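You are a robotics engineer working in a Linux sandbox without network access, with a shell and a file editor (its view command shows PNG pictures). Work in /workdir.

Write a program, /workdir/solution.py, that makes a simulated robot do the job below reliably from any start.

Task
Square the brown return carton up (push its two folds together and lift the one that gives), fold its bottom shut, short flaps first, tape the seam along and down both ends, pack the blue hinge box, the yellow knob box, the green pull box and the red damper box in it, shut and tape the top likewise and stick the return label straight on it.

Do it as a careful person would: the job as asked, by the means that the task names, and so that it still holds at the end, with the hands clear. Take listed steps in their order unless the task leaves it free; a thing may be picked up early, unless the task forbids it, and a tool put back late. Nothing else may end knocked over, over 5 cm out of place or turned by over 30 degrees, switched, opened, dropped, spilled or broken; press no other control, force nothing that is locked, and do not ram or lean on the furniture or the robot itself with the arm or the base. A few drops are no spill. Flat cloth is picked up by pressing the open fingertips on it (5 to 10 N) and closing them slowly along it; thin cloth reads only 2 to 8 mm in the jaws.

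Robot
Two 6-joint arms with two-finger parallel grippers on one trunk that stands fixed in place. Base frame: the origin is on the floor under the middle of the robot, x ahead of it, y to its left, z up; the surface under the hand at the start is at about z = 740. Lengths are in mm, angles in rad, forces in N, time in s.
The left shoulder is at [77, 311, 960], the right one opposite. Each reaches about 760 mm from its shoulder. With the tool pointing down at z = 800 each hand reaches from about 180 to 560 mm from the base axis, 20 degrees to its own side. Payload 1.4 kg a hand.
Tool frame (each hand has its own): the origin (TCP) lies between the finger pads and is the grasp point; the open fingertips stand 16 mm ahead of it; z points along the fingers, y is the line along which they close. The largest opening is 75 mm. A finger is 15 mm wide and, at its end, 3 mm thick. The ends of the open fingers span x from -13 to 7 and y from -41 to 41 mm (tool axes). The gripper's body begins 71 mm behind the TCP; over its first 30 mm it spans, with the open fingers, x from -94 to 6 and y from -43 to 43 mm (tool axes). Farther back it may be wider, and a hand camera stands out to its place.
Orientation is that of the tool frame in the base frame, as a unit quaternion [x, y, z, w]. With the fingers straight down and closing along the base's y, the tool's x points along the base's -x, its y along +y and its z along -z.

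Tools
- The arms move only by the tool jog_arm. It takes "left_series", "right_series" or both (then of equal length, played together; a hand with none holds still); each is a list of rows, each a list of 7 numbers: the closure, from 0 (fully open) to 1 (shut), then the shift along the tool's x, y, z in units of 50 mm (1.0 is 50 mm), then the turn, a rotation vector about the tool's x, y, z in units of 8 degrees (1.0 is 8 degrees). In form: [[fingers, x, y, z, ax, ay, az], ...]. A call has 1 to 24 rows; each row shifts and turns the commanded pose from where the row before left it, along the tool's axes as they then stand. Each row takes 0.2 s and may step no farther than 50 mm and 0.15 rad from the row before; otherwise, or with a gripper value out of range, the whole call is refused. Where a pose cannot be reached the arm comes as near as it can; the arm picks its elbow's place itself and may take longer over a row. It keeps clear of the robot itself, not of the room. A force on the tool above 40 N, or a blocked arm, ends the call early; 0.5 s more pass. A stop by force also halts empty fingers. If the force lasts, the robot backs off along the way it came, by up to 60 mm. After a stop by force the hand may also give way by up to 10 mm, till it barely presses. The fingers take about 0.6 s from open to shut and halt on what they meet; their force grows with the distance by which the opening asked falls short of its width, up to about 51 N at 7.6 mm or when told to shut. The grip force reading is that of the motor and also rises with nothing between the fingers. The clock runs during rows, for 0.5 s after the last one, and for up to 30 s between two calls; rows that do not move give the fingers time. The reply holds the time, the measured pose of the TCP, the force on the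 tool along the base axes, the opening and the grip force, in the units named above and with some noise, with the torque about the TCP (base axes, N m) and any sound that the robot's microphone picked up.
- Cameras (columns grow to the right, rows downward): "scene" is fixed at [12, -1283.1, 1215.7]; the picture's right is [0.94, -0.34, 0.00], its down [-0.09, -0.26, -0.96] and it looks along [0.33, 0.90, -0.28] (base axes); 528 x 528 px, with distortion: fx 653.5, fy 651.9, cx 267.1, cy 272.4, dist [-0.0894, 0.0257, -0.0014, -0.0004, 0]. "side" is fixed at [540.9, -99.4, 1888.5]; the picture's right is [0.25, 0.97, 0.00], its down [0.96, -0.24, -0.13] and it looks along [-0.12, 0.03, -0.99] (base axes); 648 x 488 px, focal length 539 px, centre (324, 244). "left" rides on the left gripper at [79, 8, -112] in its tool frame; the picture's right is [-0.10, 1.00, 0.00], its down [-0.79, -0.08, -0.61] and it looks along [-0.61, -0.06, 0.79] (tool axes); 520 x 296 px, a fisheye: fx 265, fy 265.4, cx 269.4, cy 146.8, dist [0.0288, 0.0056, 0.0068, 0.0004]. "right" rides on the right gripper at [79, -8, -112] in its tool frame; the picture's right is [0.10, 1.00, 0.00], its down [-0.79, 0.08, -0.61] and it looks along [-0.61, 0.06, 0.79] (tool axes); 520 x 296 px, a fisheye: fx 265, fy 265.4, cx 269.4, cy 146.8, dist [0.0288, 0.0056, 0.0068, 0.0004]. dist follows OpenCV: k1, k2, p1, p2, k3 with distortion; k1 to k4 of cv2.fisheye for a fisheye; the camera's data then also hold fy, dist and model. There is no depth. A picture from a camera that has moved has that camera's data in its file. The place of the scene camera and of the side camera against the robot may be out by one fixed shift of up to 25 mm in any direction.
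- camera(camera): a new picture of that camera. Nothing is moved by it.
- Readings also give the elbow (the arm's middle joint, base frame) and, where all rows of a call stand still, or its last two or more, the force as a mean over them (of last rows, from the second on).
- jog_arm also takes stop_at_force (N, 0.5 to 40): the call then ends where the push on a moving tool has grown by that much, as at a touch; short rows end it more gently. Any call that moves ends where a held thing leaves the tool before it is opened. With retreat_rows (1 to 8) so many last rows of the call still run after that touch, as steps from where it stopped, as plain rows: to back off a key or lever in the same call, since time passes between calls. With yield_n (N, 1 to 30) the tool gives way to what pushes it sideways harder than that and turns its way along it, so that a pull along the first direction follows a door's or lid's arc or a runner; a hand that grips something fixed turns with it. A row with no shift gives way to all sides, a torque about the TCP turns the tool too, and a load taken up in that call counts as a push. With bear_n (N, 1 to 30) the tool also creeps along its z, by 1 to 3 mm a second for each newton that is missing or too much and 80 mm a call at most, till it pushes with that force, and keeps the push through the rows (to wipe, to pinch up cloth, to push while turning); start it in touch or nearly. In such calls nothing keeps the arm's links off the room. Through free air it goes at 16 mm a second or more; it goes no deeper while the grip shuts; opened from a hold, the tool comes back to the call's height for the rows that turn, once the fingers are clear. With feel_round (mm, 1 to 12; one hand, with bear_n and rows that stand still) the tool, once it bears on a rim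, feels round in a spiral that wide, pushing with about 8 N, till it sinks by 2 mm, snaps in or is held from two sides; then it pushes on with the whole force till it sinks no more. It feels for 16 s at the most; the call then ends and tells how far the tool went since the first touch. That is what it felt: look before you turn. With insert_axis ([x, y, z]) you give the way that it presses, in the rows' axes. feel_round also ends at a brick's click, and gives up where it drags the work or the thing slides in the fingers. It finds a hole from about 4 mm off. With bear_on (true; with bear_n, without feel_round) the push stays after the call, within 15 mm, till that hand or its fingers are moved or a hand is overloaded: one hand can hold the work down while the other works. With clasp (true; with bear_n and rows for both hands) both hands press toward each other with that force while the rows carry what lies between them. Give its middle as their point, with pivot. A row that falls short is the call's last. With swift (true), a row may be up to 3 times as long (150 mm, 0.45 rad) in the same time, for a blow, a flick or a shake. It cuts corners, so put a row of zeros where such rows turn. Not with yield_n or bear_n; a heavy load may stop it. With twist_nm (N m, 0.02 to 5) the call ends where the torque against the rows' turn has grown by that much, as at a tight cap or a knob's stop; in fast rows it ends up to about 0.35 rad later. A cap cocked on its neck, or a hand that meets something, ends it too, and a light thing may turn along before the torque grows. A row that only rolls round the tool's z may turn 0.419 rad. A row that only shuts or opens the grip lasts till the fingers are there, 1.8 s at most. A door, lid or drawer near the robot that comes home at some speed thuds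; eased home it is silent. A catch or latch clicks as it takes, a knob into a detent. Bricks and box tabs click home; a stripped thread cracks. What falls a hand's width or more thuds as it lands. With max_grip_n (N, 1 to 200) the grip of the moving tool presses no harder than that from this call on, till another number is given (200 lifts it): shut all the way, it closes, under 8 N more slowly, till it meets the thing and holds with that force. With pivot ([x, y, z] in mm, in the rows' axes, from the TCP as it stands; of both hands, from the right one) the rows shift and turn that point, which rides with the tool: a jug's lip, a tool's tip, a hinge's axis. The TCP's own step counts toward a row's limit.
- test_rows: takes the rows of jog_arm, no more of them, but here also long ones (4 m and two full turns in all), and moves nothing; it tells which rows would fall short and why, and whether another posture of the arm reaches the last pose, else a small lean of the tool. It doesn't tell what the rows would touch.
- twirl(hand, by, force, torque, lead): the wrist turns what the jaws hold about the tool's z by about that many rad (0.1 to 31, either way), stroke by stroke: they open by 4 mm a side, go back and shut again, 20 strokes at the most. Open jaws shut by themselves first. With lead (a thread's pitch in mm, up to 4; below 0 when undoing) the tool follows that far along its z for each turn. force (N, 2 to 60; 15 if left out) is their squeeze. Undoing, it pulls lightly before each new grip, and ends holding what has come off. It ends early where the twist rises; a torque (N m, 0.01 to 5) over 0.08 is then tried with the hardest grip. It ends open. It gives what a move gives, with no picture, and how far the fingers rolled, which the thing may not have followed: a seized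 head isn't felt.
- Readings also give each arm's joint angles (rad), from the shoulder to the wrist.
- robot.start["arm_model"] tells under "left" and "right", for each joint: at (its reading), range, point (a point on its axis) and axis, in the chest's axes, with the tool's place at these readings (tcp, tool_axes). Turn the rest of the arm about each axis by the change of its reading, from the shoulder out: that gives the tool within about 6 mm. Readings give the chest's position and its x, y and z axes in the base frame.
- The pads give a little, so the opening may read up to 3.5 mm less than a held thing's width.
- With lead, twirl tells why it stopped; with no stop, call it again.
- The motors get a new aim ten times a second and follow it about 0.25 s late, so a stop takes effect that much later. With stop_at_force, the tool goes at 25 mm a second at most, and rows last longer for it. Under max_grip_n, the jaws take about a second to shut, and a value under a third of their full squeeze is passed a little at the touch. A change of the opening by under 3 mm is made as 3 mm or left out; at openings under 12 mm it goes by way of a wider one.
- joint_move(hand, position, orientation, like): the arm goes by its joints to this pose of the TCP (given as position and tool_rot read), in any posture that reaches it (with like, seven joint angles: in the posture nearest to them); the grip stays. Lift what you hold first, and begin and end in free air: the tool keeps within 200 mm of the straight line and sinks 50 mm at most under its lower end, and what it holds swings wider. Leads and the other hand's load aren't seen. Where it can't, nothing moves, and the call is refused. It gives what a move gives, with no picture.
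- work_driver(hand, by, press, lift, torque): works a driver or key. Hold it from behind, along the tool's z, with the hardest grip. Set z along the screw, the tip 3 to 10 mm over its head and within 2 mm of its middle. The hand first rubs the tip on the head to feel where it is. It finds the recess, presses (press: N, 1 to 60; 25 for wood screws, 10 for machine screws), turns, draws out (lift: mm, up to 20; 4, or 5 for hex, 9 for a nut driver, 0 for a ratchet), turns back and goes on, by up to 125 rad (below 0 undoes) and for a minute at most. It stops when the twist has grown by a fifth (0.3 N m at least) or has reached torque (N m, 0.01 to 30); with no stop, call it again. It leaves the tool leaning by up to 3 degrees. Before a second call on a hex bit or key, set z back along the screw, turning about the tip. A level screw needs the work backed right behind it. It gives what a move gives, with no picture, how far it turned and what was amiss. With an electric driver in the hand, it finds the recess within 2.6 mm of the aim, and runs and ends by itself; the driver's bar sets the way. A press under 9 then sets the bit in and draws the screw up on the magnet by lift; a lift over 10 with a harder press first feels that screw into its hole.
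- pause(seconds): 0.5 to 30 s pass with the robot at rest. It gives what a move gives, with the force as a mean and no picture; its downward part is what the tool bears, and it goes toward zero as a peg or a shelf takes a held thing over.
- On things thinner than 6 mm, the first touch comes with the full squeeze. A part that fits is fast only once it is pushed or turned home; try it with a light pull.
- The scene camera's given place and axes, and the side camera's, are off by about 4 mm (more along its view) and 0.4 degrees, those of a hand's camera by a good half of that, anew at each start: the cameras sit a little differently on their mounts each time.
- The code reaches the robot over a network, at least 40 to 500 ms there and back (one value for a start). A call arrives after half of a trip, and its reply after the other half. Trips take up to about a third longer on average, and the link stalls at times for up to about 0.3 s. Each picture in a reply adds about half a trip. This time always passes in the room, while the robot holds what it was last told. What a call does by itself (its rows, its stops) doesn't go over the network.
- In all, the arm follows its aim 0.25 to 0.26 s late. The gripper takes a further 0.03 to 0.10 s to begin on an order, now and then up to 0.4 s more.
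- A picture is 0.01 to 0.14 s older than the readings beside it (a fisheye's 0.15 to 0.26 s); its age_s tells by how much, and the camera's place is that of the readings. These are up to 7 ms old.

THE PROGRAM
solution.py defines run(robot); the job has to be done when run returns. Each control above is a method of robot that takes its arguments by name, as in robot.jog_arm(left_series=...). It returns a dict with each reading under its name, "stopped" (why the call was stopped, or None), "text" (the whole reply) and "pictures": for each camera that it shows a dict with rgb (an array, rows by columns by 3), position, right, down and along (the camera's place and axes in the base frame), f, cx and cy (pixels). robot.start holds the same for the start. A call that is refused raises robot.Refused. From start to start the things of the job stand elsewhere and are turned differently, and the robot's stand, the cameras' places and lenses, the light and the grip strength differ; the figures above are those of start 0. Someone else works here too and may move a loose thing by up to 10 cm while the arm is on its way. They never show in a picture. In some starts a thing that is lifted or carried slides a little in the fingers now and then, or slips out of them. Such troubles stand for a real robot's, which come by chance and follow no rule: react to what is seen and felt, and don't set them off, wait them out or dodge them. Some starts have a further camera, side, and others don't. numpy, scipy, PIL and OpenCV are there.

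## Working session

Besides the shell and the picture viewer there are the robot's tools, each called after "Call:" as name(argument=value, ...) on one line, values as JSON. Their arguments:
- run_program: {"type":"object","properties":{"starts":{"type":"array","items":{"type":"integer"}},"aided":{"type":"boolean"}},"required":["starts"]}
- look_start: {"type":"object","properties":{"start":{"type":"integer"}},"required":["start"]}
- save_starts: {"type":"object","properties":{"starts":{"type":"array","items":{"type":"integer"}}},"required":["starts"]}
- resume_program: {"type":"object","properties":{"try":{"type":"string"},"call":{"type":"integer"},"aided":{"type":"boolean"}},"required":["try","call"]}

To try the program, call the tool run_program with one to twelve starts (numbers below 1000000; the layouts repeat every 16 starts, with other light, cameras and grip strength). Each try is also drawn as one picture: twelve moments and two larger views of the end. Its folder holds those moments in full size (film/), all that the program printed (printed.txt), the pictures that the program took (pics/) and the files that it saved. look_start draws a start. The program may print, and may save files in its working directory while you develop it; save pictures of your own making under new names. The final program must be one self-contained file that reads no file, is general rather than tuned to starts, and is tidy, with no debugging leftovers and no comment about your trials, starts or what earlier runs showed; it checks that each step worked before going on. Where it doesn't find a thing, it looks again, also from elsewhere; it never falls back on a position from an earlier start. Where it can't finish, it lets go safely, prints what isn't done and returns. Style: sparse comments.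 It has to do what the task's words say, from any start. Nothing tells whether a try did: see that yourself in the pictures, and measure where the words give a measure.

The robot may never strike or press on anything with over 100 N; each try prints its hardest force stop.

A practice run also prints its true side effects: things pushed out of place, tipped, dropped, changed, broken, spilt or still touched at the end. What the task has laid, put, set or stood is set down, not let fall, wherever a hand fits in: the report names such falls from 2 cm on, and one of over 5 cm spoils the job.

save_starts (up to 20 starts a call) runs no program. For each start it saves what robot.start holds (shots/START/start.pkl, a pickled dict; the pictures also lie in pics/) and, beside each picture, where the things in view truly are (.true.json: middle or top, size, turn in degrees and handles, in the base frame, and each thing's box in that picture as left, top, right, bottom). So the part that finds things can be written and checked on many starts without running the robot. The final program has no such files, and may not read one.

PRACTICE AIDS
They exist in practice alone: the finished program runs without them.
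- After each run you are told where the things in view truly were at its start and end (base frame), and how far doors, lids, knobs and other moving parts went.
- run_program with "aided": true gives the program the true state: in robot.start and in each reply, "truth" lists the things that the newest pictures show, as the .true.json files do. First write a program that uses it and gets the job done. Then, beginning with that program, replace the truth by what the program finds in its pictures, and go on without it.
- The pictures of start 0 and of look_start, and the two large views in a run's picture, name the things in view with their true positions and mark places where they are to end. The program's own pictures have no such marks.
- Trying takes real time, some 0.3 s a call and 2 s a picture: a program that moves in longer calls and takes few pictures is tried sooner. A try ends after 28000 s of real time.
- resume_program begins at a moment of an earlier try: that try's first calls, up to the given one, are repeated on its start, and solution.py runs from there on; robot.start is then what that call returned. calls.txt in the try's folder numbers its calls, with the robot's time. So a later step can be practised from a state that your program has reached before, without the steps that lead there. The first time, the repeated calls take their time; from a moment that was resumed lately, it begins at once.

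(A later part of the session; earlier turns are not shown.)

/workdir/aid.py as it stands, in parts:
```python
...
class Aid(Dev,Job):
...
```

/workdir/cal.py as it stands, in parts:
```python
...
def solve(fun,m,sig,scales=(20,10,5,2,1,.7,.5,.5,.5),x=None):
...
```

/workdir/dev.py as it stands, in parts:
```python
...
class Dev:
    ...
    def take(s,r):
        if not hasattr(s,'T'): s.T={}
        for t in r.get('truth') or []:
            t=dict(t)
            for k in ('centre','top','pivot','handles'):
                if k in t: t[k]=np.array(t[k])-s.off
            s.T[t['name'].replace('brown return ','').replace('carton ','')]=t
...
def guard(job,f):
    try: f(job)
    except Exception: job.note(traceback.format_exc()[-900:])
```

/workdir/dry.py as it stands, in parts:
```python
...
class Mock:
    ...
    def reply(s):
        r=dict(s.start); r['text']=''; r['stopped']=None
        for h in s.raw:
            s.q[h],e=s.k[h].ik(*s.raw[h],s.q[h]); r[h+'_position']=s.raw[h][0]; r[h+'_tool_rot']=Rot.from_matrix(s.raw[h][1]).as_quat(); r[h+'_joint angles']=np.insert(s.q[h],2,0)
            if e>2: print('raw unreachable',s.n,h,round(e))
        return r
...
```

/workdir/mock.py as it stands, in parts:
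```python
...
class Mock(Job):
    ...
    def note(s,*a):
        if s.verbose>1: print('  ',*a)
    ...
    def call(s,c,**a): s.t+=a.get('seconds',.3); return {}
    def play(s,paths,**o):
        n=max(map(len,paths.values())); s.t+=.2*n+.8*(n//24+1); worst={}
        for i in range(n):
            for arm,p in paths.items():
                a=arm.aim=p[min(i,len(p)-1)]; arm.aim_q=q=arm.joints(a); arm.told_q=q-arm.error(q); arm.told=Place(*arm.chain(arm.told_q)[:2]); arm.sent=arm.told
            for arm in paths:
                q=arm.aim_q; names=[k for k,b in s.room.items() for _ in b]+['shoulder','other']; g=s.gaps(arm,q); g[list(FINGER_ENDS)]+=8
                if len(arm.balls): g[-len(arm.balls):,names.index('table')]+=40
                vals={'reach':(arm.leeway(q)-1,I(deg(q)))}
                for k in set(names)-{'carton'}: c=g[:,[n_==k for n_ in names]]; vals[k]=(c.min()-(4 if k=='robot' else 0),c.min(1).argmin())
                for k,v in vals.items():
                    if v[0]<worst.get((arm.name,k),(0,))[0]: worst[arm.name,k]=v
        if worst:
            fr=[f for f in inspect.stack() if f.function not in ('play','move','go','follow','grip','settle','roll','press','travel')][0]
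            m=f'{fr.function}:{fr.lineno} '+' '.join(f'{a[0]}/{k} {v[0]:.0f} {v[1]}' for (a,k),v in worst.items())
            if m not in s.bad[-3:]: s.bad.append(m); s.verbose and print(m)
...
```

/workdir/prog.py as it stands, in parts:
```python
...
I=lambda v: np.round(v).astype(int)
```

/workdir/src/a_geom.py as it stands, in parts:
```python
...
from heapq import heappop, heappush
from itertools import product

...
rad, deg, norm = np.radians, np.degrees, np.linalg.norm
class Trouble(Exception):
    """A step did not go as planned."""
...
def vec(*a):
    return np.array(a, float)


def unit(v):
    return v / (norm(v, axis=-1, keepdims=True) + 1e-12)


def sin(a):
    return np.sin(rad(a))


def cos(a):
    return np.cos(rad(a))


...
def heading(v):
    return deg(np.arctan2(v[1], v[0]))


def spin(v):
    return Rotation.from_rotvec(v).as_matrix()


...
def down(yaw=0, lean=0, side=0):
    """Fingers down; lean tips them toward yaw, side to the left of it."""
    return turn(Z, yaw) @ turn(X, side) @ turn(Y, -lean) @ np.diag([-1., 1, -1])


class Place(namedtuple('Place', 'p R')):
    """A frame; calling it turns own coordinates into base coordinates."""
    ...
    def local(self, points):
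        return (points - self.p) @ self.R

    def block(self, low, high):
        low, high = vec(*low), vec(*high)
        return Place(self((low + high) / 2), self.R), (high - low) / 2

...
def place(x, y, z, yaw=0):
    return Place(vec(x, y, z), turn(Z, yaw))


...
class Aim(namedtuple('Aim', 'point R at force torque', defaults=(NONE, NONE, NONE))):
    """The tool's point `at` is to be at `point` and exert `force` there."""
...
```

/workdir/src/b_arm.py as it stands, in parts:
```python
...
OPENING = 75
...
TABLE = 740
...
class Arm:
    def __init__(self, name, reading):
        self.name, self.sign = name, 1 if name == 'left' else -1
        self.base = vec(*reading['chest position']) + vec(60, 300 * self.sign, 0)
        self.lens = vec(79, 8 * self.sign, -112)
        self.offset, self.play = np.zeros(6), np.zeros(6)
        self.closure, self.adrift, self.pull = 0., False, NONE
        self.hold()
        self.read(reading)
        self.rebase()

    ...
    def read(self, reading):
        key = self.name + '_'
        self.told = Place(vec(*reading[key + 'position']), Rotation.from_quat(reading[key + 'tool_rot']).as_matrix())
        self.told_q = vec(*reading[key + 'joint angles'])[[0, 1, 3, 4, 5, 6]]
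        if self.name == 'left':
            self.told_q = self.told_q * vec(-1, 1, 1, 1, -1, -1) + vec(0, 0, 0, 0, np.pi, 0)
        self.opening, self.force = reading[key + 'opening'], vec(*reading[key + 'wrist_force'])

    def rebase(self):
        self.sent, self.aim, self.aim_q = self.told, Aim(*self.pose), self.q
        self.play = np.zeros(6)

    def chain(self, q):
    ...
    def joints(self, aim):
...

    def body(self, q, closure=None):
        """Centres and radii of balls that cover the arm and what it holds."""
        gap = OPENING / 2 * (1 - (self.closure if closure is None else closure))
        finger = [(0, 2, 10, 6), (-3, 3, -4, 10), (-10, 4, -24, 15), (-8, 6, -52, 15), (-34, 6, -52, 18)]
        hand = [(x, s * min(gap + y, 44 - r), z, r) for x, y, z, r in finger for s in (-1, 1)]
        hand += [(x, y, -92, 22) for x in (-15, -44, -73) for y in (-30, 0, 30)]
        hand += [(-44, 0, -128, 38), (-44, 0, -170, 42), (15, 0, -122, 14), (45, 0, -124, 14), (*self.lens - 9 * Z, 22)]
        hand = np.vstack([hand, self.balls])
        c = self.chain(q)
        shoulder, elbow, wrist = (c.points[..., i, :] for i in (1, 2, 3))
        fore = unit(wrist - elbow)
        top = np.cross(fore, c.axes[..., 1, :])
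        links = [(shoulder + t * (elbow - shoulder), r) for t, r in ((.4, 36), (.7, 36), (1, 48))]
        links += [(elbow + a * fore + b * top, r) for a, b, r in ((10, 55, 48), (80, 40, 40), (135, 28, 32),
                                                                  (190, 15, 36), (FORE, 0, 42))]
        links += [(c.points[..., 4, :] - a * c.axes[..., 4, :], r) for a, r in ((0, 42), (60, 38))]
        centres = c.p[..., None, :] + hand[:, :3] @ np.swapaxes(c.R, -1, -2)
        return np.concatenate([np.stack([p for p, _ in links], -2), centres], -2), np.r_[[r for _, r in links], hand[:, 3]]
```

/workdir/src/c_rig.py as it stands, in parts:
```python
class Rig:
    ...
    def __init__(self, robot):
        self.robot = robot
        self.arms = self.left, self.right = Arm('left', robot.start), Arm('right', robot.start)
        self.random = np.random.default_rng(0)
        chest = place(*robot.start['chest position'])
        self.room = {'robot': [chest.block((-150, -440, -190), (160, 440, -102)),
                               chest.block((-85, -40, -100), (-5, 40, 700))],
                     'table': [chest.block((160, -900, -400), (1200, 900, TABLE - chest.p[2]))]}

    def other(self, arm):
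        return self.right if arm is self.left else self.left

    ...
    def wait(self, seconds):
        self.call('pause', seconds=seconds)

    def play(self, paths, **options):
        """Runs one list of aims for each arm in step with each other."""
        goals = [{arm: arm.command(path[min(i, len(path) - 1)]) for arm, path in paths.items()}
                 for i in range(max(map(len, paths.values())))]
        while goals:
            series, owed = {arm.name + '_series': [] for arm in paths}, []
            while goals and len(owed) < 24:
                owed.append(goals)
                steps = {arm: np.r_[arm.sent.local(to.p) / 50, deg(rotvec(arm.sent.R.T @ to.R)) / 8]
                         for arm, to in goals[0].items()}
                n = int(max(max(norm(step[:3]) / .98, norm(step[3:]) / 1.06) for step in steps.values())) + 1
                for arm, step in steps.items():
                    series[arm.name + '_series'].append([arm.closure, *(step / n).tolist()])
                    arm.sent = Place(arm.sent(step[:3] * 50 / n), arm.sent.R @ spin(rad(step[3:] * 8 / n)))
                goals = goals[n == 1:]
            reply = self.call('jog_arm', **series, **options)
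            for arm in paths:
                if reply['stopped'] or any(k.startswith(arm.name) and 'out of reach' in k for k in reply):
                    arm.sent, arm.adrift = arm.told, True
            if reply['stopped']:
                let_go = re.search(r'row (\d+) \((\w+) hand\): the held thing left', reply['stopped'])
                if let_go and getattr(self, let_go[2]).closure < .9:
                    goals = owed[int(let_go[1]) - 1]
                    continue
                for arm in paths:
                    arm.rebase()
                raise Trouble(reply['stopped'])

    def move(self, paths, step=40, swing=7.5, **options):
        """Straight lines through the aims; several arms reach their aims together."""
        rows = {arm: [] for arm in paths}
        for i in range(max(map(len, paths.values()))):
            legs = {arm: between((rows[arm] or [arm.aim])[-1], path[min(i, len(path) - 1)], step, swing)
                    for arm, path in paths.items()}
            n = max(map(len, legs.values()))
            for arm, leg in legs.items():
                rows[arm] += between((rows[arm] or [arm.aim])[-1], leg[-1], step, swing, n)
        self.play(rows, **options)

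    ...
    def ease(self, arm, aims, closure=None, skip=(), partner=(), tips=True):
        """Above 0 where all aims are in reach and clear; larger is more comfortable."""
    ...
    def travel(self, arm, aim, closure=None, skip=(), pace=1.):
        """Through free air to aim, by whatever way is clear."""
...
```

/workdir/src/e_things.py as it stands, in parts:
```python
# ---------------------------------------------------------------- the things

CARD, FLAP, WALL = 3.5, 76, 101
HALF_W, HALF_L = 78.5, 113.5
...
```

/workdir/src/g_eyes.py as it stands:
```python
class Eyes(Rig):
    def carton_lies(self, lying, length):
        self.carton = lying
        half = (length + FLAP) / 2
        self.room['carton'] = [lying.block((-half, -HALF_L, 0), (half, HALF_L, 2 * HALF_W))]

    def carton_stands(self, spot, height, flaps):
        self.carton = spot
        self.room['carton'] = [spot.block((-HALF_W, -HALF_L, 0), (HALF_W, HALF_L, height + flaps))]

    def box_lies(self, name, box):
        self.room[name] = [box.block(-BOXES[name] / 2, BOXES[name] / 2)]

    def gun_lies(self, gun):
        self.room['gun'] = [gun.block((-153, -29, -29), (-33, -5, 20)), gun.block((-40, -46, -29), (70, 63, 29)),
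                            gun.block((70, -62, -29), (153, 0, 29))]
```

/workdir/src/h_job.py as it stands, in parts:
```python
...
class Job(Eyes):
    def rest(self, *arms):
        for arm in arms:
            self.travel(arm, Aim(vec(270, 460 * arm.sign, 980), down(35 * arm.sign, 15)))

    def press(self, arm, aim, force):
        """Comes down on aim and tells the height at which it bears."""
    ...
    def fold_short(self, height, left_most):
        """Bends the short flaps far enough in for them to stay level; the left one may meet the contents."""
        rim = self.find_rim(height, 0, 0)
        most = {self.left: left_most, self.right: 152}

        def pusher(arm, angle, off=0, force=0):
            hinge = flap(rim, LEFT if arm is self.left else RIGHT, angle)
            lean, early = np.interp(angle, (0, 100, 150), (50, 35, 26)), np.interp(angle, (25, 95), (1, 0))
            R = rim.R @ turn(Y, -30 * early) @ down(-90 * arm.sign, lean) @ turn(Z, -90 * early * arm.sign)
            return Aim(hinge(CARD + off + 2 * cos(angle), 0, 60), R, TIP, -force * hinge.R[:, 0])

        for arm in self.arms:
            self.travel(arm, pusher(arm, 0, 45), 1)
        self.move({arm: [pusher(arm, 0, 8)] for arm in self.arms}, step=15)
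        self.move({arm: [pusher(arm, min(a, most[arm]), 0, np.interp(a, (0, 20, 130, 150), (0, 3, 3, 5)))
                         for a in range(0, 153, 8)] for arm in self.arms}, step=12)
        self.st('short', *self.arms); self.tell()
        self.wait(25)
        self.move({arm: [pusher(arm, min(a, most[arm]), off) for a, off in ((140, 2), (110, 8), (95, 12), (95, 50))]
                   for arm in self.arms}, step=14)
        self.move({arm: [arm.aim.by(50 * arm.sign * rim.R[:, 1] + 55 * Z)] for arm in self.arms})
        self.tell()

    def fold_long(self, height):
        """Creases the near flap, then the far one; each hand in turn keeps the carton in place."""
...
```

```bash
cd /workdir; python3 - <<'E'
import re
p='src/c_rig.py'; s=open(p).read()
old=s[s.index("            for arm in paths:\n                if reply['stopped'] or any("):s.index("    def move(self")]
new='''            for arm in self.arms:
                if reply['stopped'] or any(k.startswith(arm.name) and 'out of reach' in k for k in reply):
                    arm.sent, arm.adrift = arm.told, True
            if reply['stopped']:
                let_go = re.search(r'row (\\d+) \\((\\w+) hand\\): the held thing left', reply['stopped'])
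                if let_go and getattr(self, let_go[2]).closure < .9:
                    goals = [{**before, **goal} for goal in owed[int(let_go[1]) - 1]]
                    continue
                for arm in self.arms:
                    arm.rebase()
                raise Trouble(reply['stopped'])

'''
s=s.replace(old,new)
s=s.replace("""        while goals:
            series, owed = {arm.name + '_series': [] for arm in paths}, []""","""        before = {arm: arm.sent for arm in self.arms}
        while goals:
            series, owed = {arm.name + '_series': [] for arm in goals[0]}, []""")
s=s[:s.index("\n\n# ---------------------------------------------------------------- the things")] if "the things" in s else s
open(p,'w').write(s)
p='src/b_arm.py'; s=open(p).read()
s=s.replace("""        self.offset, self.play = np.zeros(6), np.zeros(6)
""","""        self.offset, self.mount, self.optics = np.zeros(6), np.zeros(6), np.zeros(4)
""")
s=s.replace("""        self.sent, self.aim, self.aim_q = self.told, Aim(*self.pose), self.q
        self.play = np.zeros(6)
""","""        self.sent, self.aim, self.aim_q, self.play = self.told, Aim(*self.pose), self.q, np.zeros(6)
""")
s=s.replace("""    def body(self, q, closure=None):""","""    def gaze(self, target, way, R):
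        \"\"\"The aim that has target that far from the camera, in the free part of its picture.\"\"\"
        return Aim(target, R, self.lens + way * vec(-.45, -.045 * self.sign, .89))

    def body(self, q, closure=None):""")
open(p,'w').write(s)
E
tail -5 src/c_rig.py; head -5 src/e_things.py
cat > src/d_sight.py <<'E'


# ---------------------------------------------------------------- the hand cameras

class View:
    """A hand camera's picture; the arm's calibration tells where it was taken from."""

    def __init__(self, arm, other, picture):
        self.arm, self.rgb = arm, picture['rgb']
        self.focal, self.centre = vec(picture['f'], picture['fy']), vec(picture['cx'], picture['cy'])
        angles = np.linspace(0, 1.4, 300)
        self.fisheye = angles, angles * (1 + angles[:, None] ** vec(2, 4, 6, 8) @ picture['dist'])
        axes = Rotation.from_matrix(np.c_[picture['right'], picture['down'], picture['along']]).as_matrix()
        self.mount = Place(arm.told.local(picture['position']), arm.told.R.T @ axes)
        self.q, self.tool = arm.q - arm.offset, arm.pose
        chain = arm.chain(arm.q)
        self.slack = self.tool.p - chain.p, chain.R.T @ self.tool.R
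        self.locate()
        self.free = np.ones(self.rgb.shape[:2], np.uint8)
        for body in (arm, other):
            for ball, radius in zip(*body.body(body.q, 1 - body.opening / OPENING)):
                way = norm(ball - self.eye.p)
                if way > radius + 8 and self.eye.local(ball)[2] > .2 * way:
                    cv2.circle(self.free, self.project(ball).astype(int).tolist(),
                               int(1.1 * self.focal[0] * np.arcsin(radius / way)), 0, -1)

    def locate(self):
        p, R = self.arm.chain(self.q + self.arm.offset)[:2]
        self.tool = tool = Place(p + self.slack[0], R @ self.slack[1])
        self.eye = Place(tool(self.mount.p + self.arm.mount[:3]), tool.R @ spin(self.arm.mount[3:]) @ self.mount.R)

    def bent(self):
        angles, radii = self.fisheye
        return angles, radii * (1 + self.arm.optics[0] + self.arm.optics[1] * angles ** 2)

    def project(self, points):
        d = self.eye.local(points)
        radius = np.interp(np.arctan2(norm(d[..., :2], axis=-1), d[..., 2]), *self.bent())
        return unit(d[..., :2]) * radius[..., None] * self.focal + self.centre + self.arm.optics[2:]

    def rays(self, pixels):
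        u = (pixels - self.centre - self.arm.optics[2:]) / self.focal
        angle = np.interp(norm(u, axis=-1), *self.bent()[::-1])[..., None]
        return np.concatenate([unit(u) * np.sin(angle), np.cos(angle)], -1) @ self.eye.R.T


def match(views):
    """Features of all views in one list, and pairs of them that look alike."""
    sift, pixels, looks, pairs = cv2.SIFT_create(900, contrastThreshold=.02, enable_precise_upscale=True), [], [], []
    for view in views:
        keys, d = sift.detectAndCompute(cv2.cvtColor(view.rgb, cv2.COLOR_RGB2GRAY), view.free)
        pixels.append(np.reshape([key.pt for key in keys], (-1, 2)))
        looks.append(np.sqrt(d / d.sum(1, keepdims=True)) if len(keys) > 8 else None)
    first = np.cumsum([0] + [len(p) for p in pixels])
    for i, j in combinations([i for i, d in enumerate(looks) if d is not None], 2):
        unlike = 1 - looks[i] @ looks[j].T
        best, rows = np.argpartition(unlike, 1, axis=1)[:, :2], np.arange(len(unlike))
        good = (unlike[rows, best[:, 0]] < .6 * unlike[rows, best[:, 1]]) & (unlike.argmin(0)[best[:, 0]] == rows)
        if good.sum() >= 8:
            pairs += list(np.c_[first[i] + rows[good], first[j] + best[good, 0]])
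    return pixels, np.reshape(pairs, (-1, 2))


def adjust(errors, spread, scales):
    """Robust least squares for values that lie within about spread of zero."""
    x = np.zeros(len(spread))
    for scale in scales:
        e = errors(x * spread)
        slope = np.array([(errors((x + .001 * d) * spread) - e) * 1000 for d in np.eye(len(x))])
        weighed = slope / ((1 + (e / scale) ** 2) * max(scale, 1)) ** 2
        x -= np.linalg.solve(weighed @ slope.T + np.eye(len(x)), weighed @ e + x)
    return x * spread, errors(x * spread)


def calibrate(arms, views):
    """Finds the joints' zeros and the cameras' seats for which the views agree; tells how many features do."""
    pixels, pairs = match(views)
    owner = np.repeat(np.arange(len(views)), [len(p) for p in pixels])

    def errors(x):
        for arm, own in zip(arms, x.reshape(2, -1)):
            arm.offset, arm.mount, arm.optics = np.split(own, (6, 12))
        for view in views:
            view.locate()
        a, b = np.vstack([view.rays(p) for view, p in zip(views, pixels)])[pairs.T]
        stride = np.subtract(*np.array([view.eye.p for view in views])[owner[pairs.T]])
        across = np.cross(stride, a)
        return 265 * (across * b).sum(1) / np.hypot(norm(across, axis=1), norm(np.cross(stride, b), axis=1))

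    spread = np.r_[[.035] * 6, [2] * 3, [.0045] * 3, .01, .01, 2, 2]
    return (np.abs(adjust(errors, np.tile(spread, 2), (20, 20, 10, 5, 3, 2, 1, .7, .7, .7))[1]) < 1).sum()
E
sed -i 's/from itertools import product/from itertools import combinations, product/' src/a_geom.py
python3 - <<'E'
p='/workdir/src/g_eyes.py'; s=open(p).read()
s=s.replace('''class Eyes(Rig):
''','''class Eyes(Rig):
    def rest(self, *arms):
        for arm in arms:
            self.travel(arm, Aim(vec(270, 460 * arm.sign, 980), down(35 * arm.sign, 15)))

    def look(self, arm):
        self.wait(.5)
        return View(arm, self.other(arm), self.call('camera', camera=arm.name)['pictures'][arm.name])

    def sweep(self, arm):
        """Views of the arm's side of the table, from postures that differ as much as they can."""
        aims, postures = [], [arm.q]
        for x, y in [*product((330, 520, 720), (-40, 250, 520))] * 2:
            target, options = vec(x, y * arm.sign, TABLE + 30), []
            for way, yaw, lean, side in self.random.uniform((280, -75, -25, -35), (480, 75, 55, 35), (400, 4)):
                aim = arm.gaze(target, way, down(heading(target - arm.base) + yaw, lean, side))
                if len(options) < 12 and self.ease(arm, [aim], 1, partner=None) > 20:
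                    options.append(aim)
            if options:
                aims.append(max(options, key=lambda aim: norm(arm.joints(aim) - postures, axis=1).min()))
                postures.append(arm.joints(aims[-1]))
        views = []
        while aims:
            self.travel(arm, aims.pop(np.argmin([norm(arm.joints(aim) - arm.q) for aim in aims])), 1)
            views.append(self.look(arm))
        self.rest(arm)
        return views

''')
open(p,'w').write(s)
p='/workdir/src/h_job.py'; s=open(p).read()
s=s.replace('''    def rest(self, *arms):
        for arm in arms:
            self.travel(arm, Aim(vec(270, 460 * arm.sign, 980), down(35 * arm.sign, 15)))

''','')
open(p,'w').write(s)
E
python3 mk.py
cat > t.py <<'E'
from mock import *
import time
for st in (0,3,9):
    b=Mock(st); b.look=lambda arm:(arm.aim,arm.q)
    b.room['unseen']=[place(0,0,TABLE).block((160,-900,0),(1200,900,110)),place(0,0,TABLE).block((560,-900,0),(1200,900,320))]
    t=time.time(); b.rest(*b.arms[::-1]); V=b.sweep(b.left)+b.sweep(b.right); print(len(V),b.t,time.time()-t)
    if st==0:
        for a,q in V: print(I(a.point),I(a.tcp),I(a.R[:,2]*100),I(deg(q)))
E
python3 t.py
```

```text
            c = arm.chain(np.linspace(a, b, int(20 * rate / pace) + 2))
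            rows += [Aim(p, R) for p, R in zip(c.p, c.R)][0 if rows else 1:]
        self.play({arm: rows[:-1] + [aim]})


# ---------------------------------------------------------------- the things

CARD, FLAP, WALL = 3.5, 76, 101
HALF_W, HALF_L = 78.5, 113.5
BOXES = {'green': vec(125, 40, 30), 'blue': vec(100, 55, 38), 'red': vec(70, 45, 28), 'yellow': vec(75, 50, 38)}
36 99.20000000000003 2.610337018966675
[330 250 770] [202 247 993] [ 13   0 -99] [-17 -24 120  77  88 -24]
[330 -40 770] [241 140 980] [ 25 -28 -93] [-45 -18 120  56  91  25]
[720 -40 770] [508 147 903] [ 61 -34 -72] [-19  19 110   8  97  31]
[720 -40 770] [425  53 906] [ 74   0 -67] [-46  19 109  14  58   3]
[520 -40 770] [393  11 944] [ 55  15 -82] [-55  34  75  57  58  25]
[720 250 770] [ 505  293 1035] [ 50  26 -83] [-13  20  76  57  69  52]
[520 -40 770] [491 135 963] [ 30 -36 -88] [-22  20  89  46 103  84]
[330 520 770] [ 227  549 1005] [  8  10 -99] [48  1 98 74 90 74]
[330 250 770] [203 373 894] [ 44 -34 -83] [ 47 -29 147  59 124  92]
[520 520 770] [331 541 907] [ 61  18 -77] [ 43  -4 134  13 106  73]
[720 520 770] [431 463 883] [ 68  39 -62] [ 16   7 138 -16  79  34]
[720 250 770] [466 180 980] [ 45  11 -88] [-19  19  84  53  76 -38]
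[520 250 770] [ 423  267 1019] [ 17 -41 -90] [ 11  18  82  75 116 -55]
[330 520 770] [277 384 963] [ 27  21 -94] [ 29 -25 129  55  87 -69]
[520 250 770] [229 161 918] [ 65  10 -75] [-57 -30 145  45  53 -83]
[330 -40 770] [189 -55 954] [ 27  -1 -96] [-70  18  88  68  75 -87]
[520 520 770] [410 544 904] [ 32 -25 -91] [ 42  41  67  67 114  21]
[720 520 770] [463 669 890] [ 71 -21 -67] [ 51  45  70  42 133  87]
[ 720 -250  770] [ 489 -356  938] [ 44  45 -78] [-20  29  84  49  55  -5]
[ 520 -520  770] [ 430 -535  907] [ 36  38 -85] [-45  50  57  74  58  14]
[ 520 -250  770] [ 413 -302  990] [ 16  -5 -99] [  5  18  81  72  93 -31]
[ 720 -520  770] [ 518 -538 1033] [ 43 -31 -85] [-20  30  62  56  98 -75]
[ 330 -520  770] [ 260 -569  895] [ 19  18 -96] [-54  20 100  62  75 -77]
[ 520 -520  770] [ 306 -568  892] [ 67  -4 -74] [-56   2 130  18  58 -78]
[330  40 770] [ 216 -249  887] [ 28  66 -70] [-14 -34 154  51  45 -76]
[ 520 -250  770] [ 420 -305  887] [ 52   3 -85] [  5   3 129  17  91 -54]
[ 330 -250  770] [ 263 -248  918] [ 33 -35 -88] [ 42  -7 132  54 118 -26]
[ 720 -250  770] [ 482 -167  903] [ 59 -22 -77] [ 24  20 103  27 116  40]
[720  40 770] [488   4 902] [ 69 -14 -72] [ 46  45  67  40 126   3]
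[520  40 770] [453   5 936] [ 41 -16 -90] [ 49  55  40  76 115 -44]
[720  40 770] [492  48 982] [ 45  18 -88] [37 46 44 62 97 68]
[ 330 -250  770] [ 223 -139  908] [ 18 -54 -82] [ 54  15 109  78 117  76]
[330  40 770] [185  -9 949] [ 29  37 -88] [ 61 -13 129  37  95  85]
[520  40 770] [ 256 -126  887] [ 52  57 -64] [ 26 -30 163  -1  74  31]
[ 720 -520  770] [ 499 -457  890] [ 66  -6 -75] [-26  22 107  11  76  16]
[ 330 -520  770] [  97 -463  963] [ 44 -28 -85] [-88 -43 137  67  65 -85]
36 100.60000000000004 2.7421257495880127
36 100.40000000000003 2.619677782058716
```

```bash
cd /workdir; cat > solution.py <<'E'
import sys; sys.path.insert(0,'/workdir')
from aid import *
def main(b):
    b.keep=False; b.take(b.robot.start)
    b.room['unseen']=[place(0,0,TABLE).block((160,-900,0),(1200,900,110)),place(0,0,TABLE).block((560,-900,0),(1200,900,320))]
    b.rest(*b.arms[::-1]); V=b.sweep(b.left)+b.sweep(b.right)
    pickle.dump((b.arms,V,b.T,b.robot.start),open('survey.pkl','wb'))
    t=time.process_time(); n=calibrate(b.arms,V); b.note(n,time.process_time()-t,*[deg(a.offset) for a in b.arms])
def run(robot): guard(Aid(robot),main)
E
```

```text
(no output)
```

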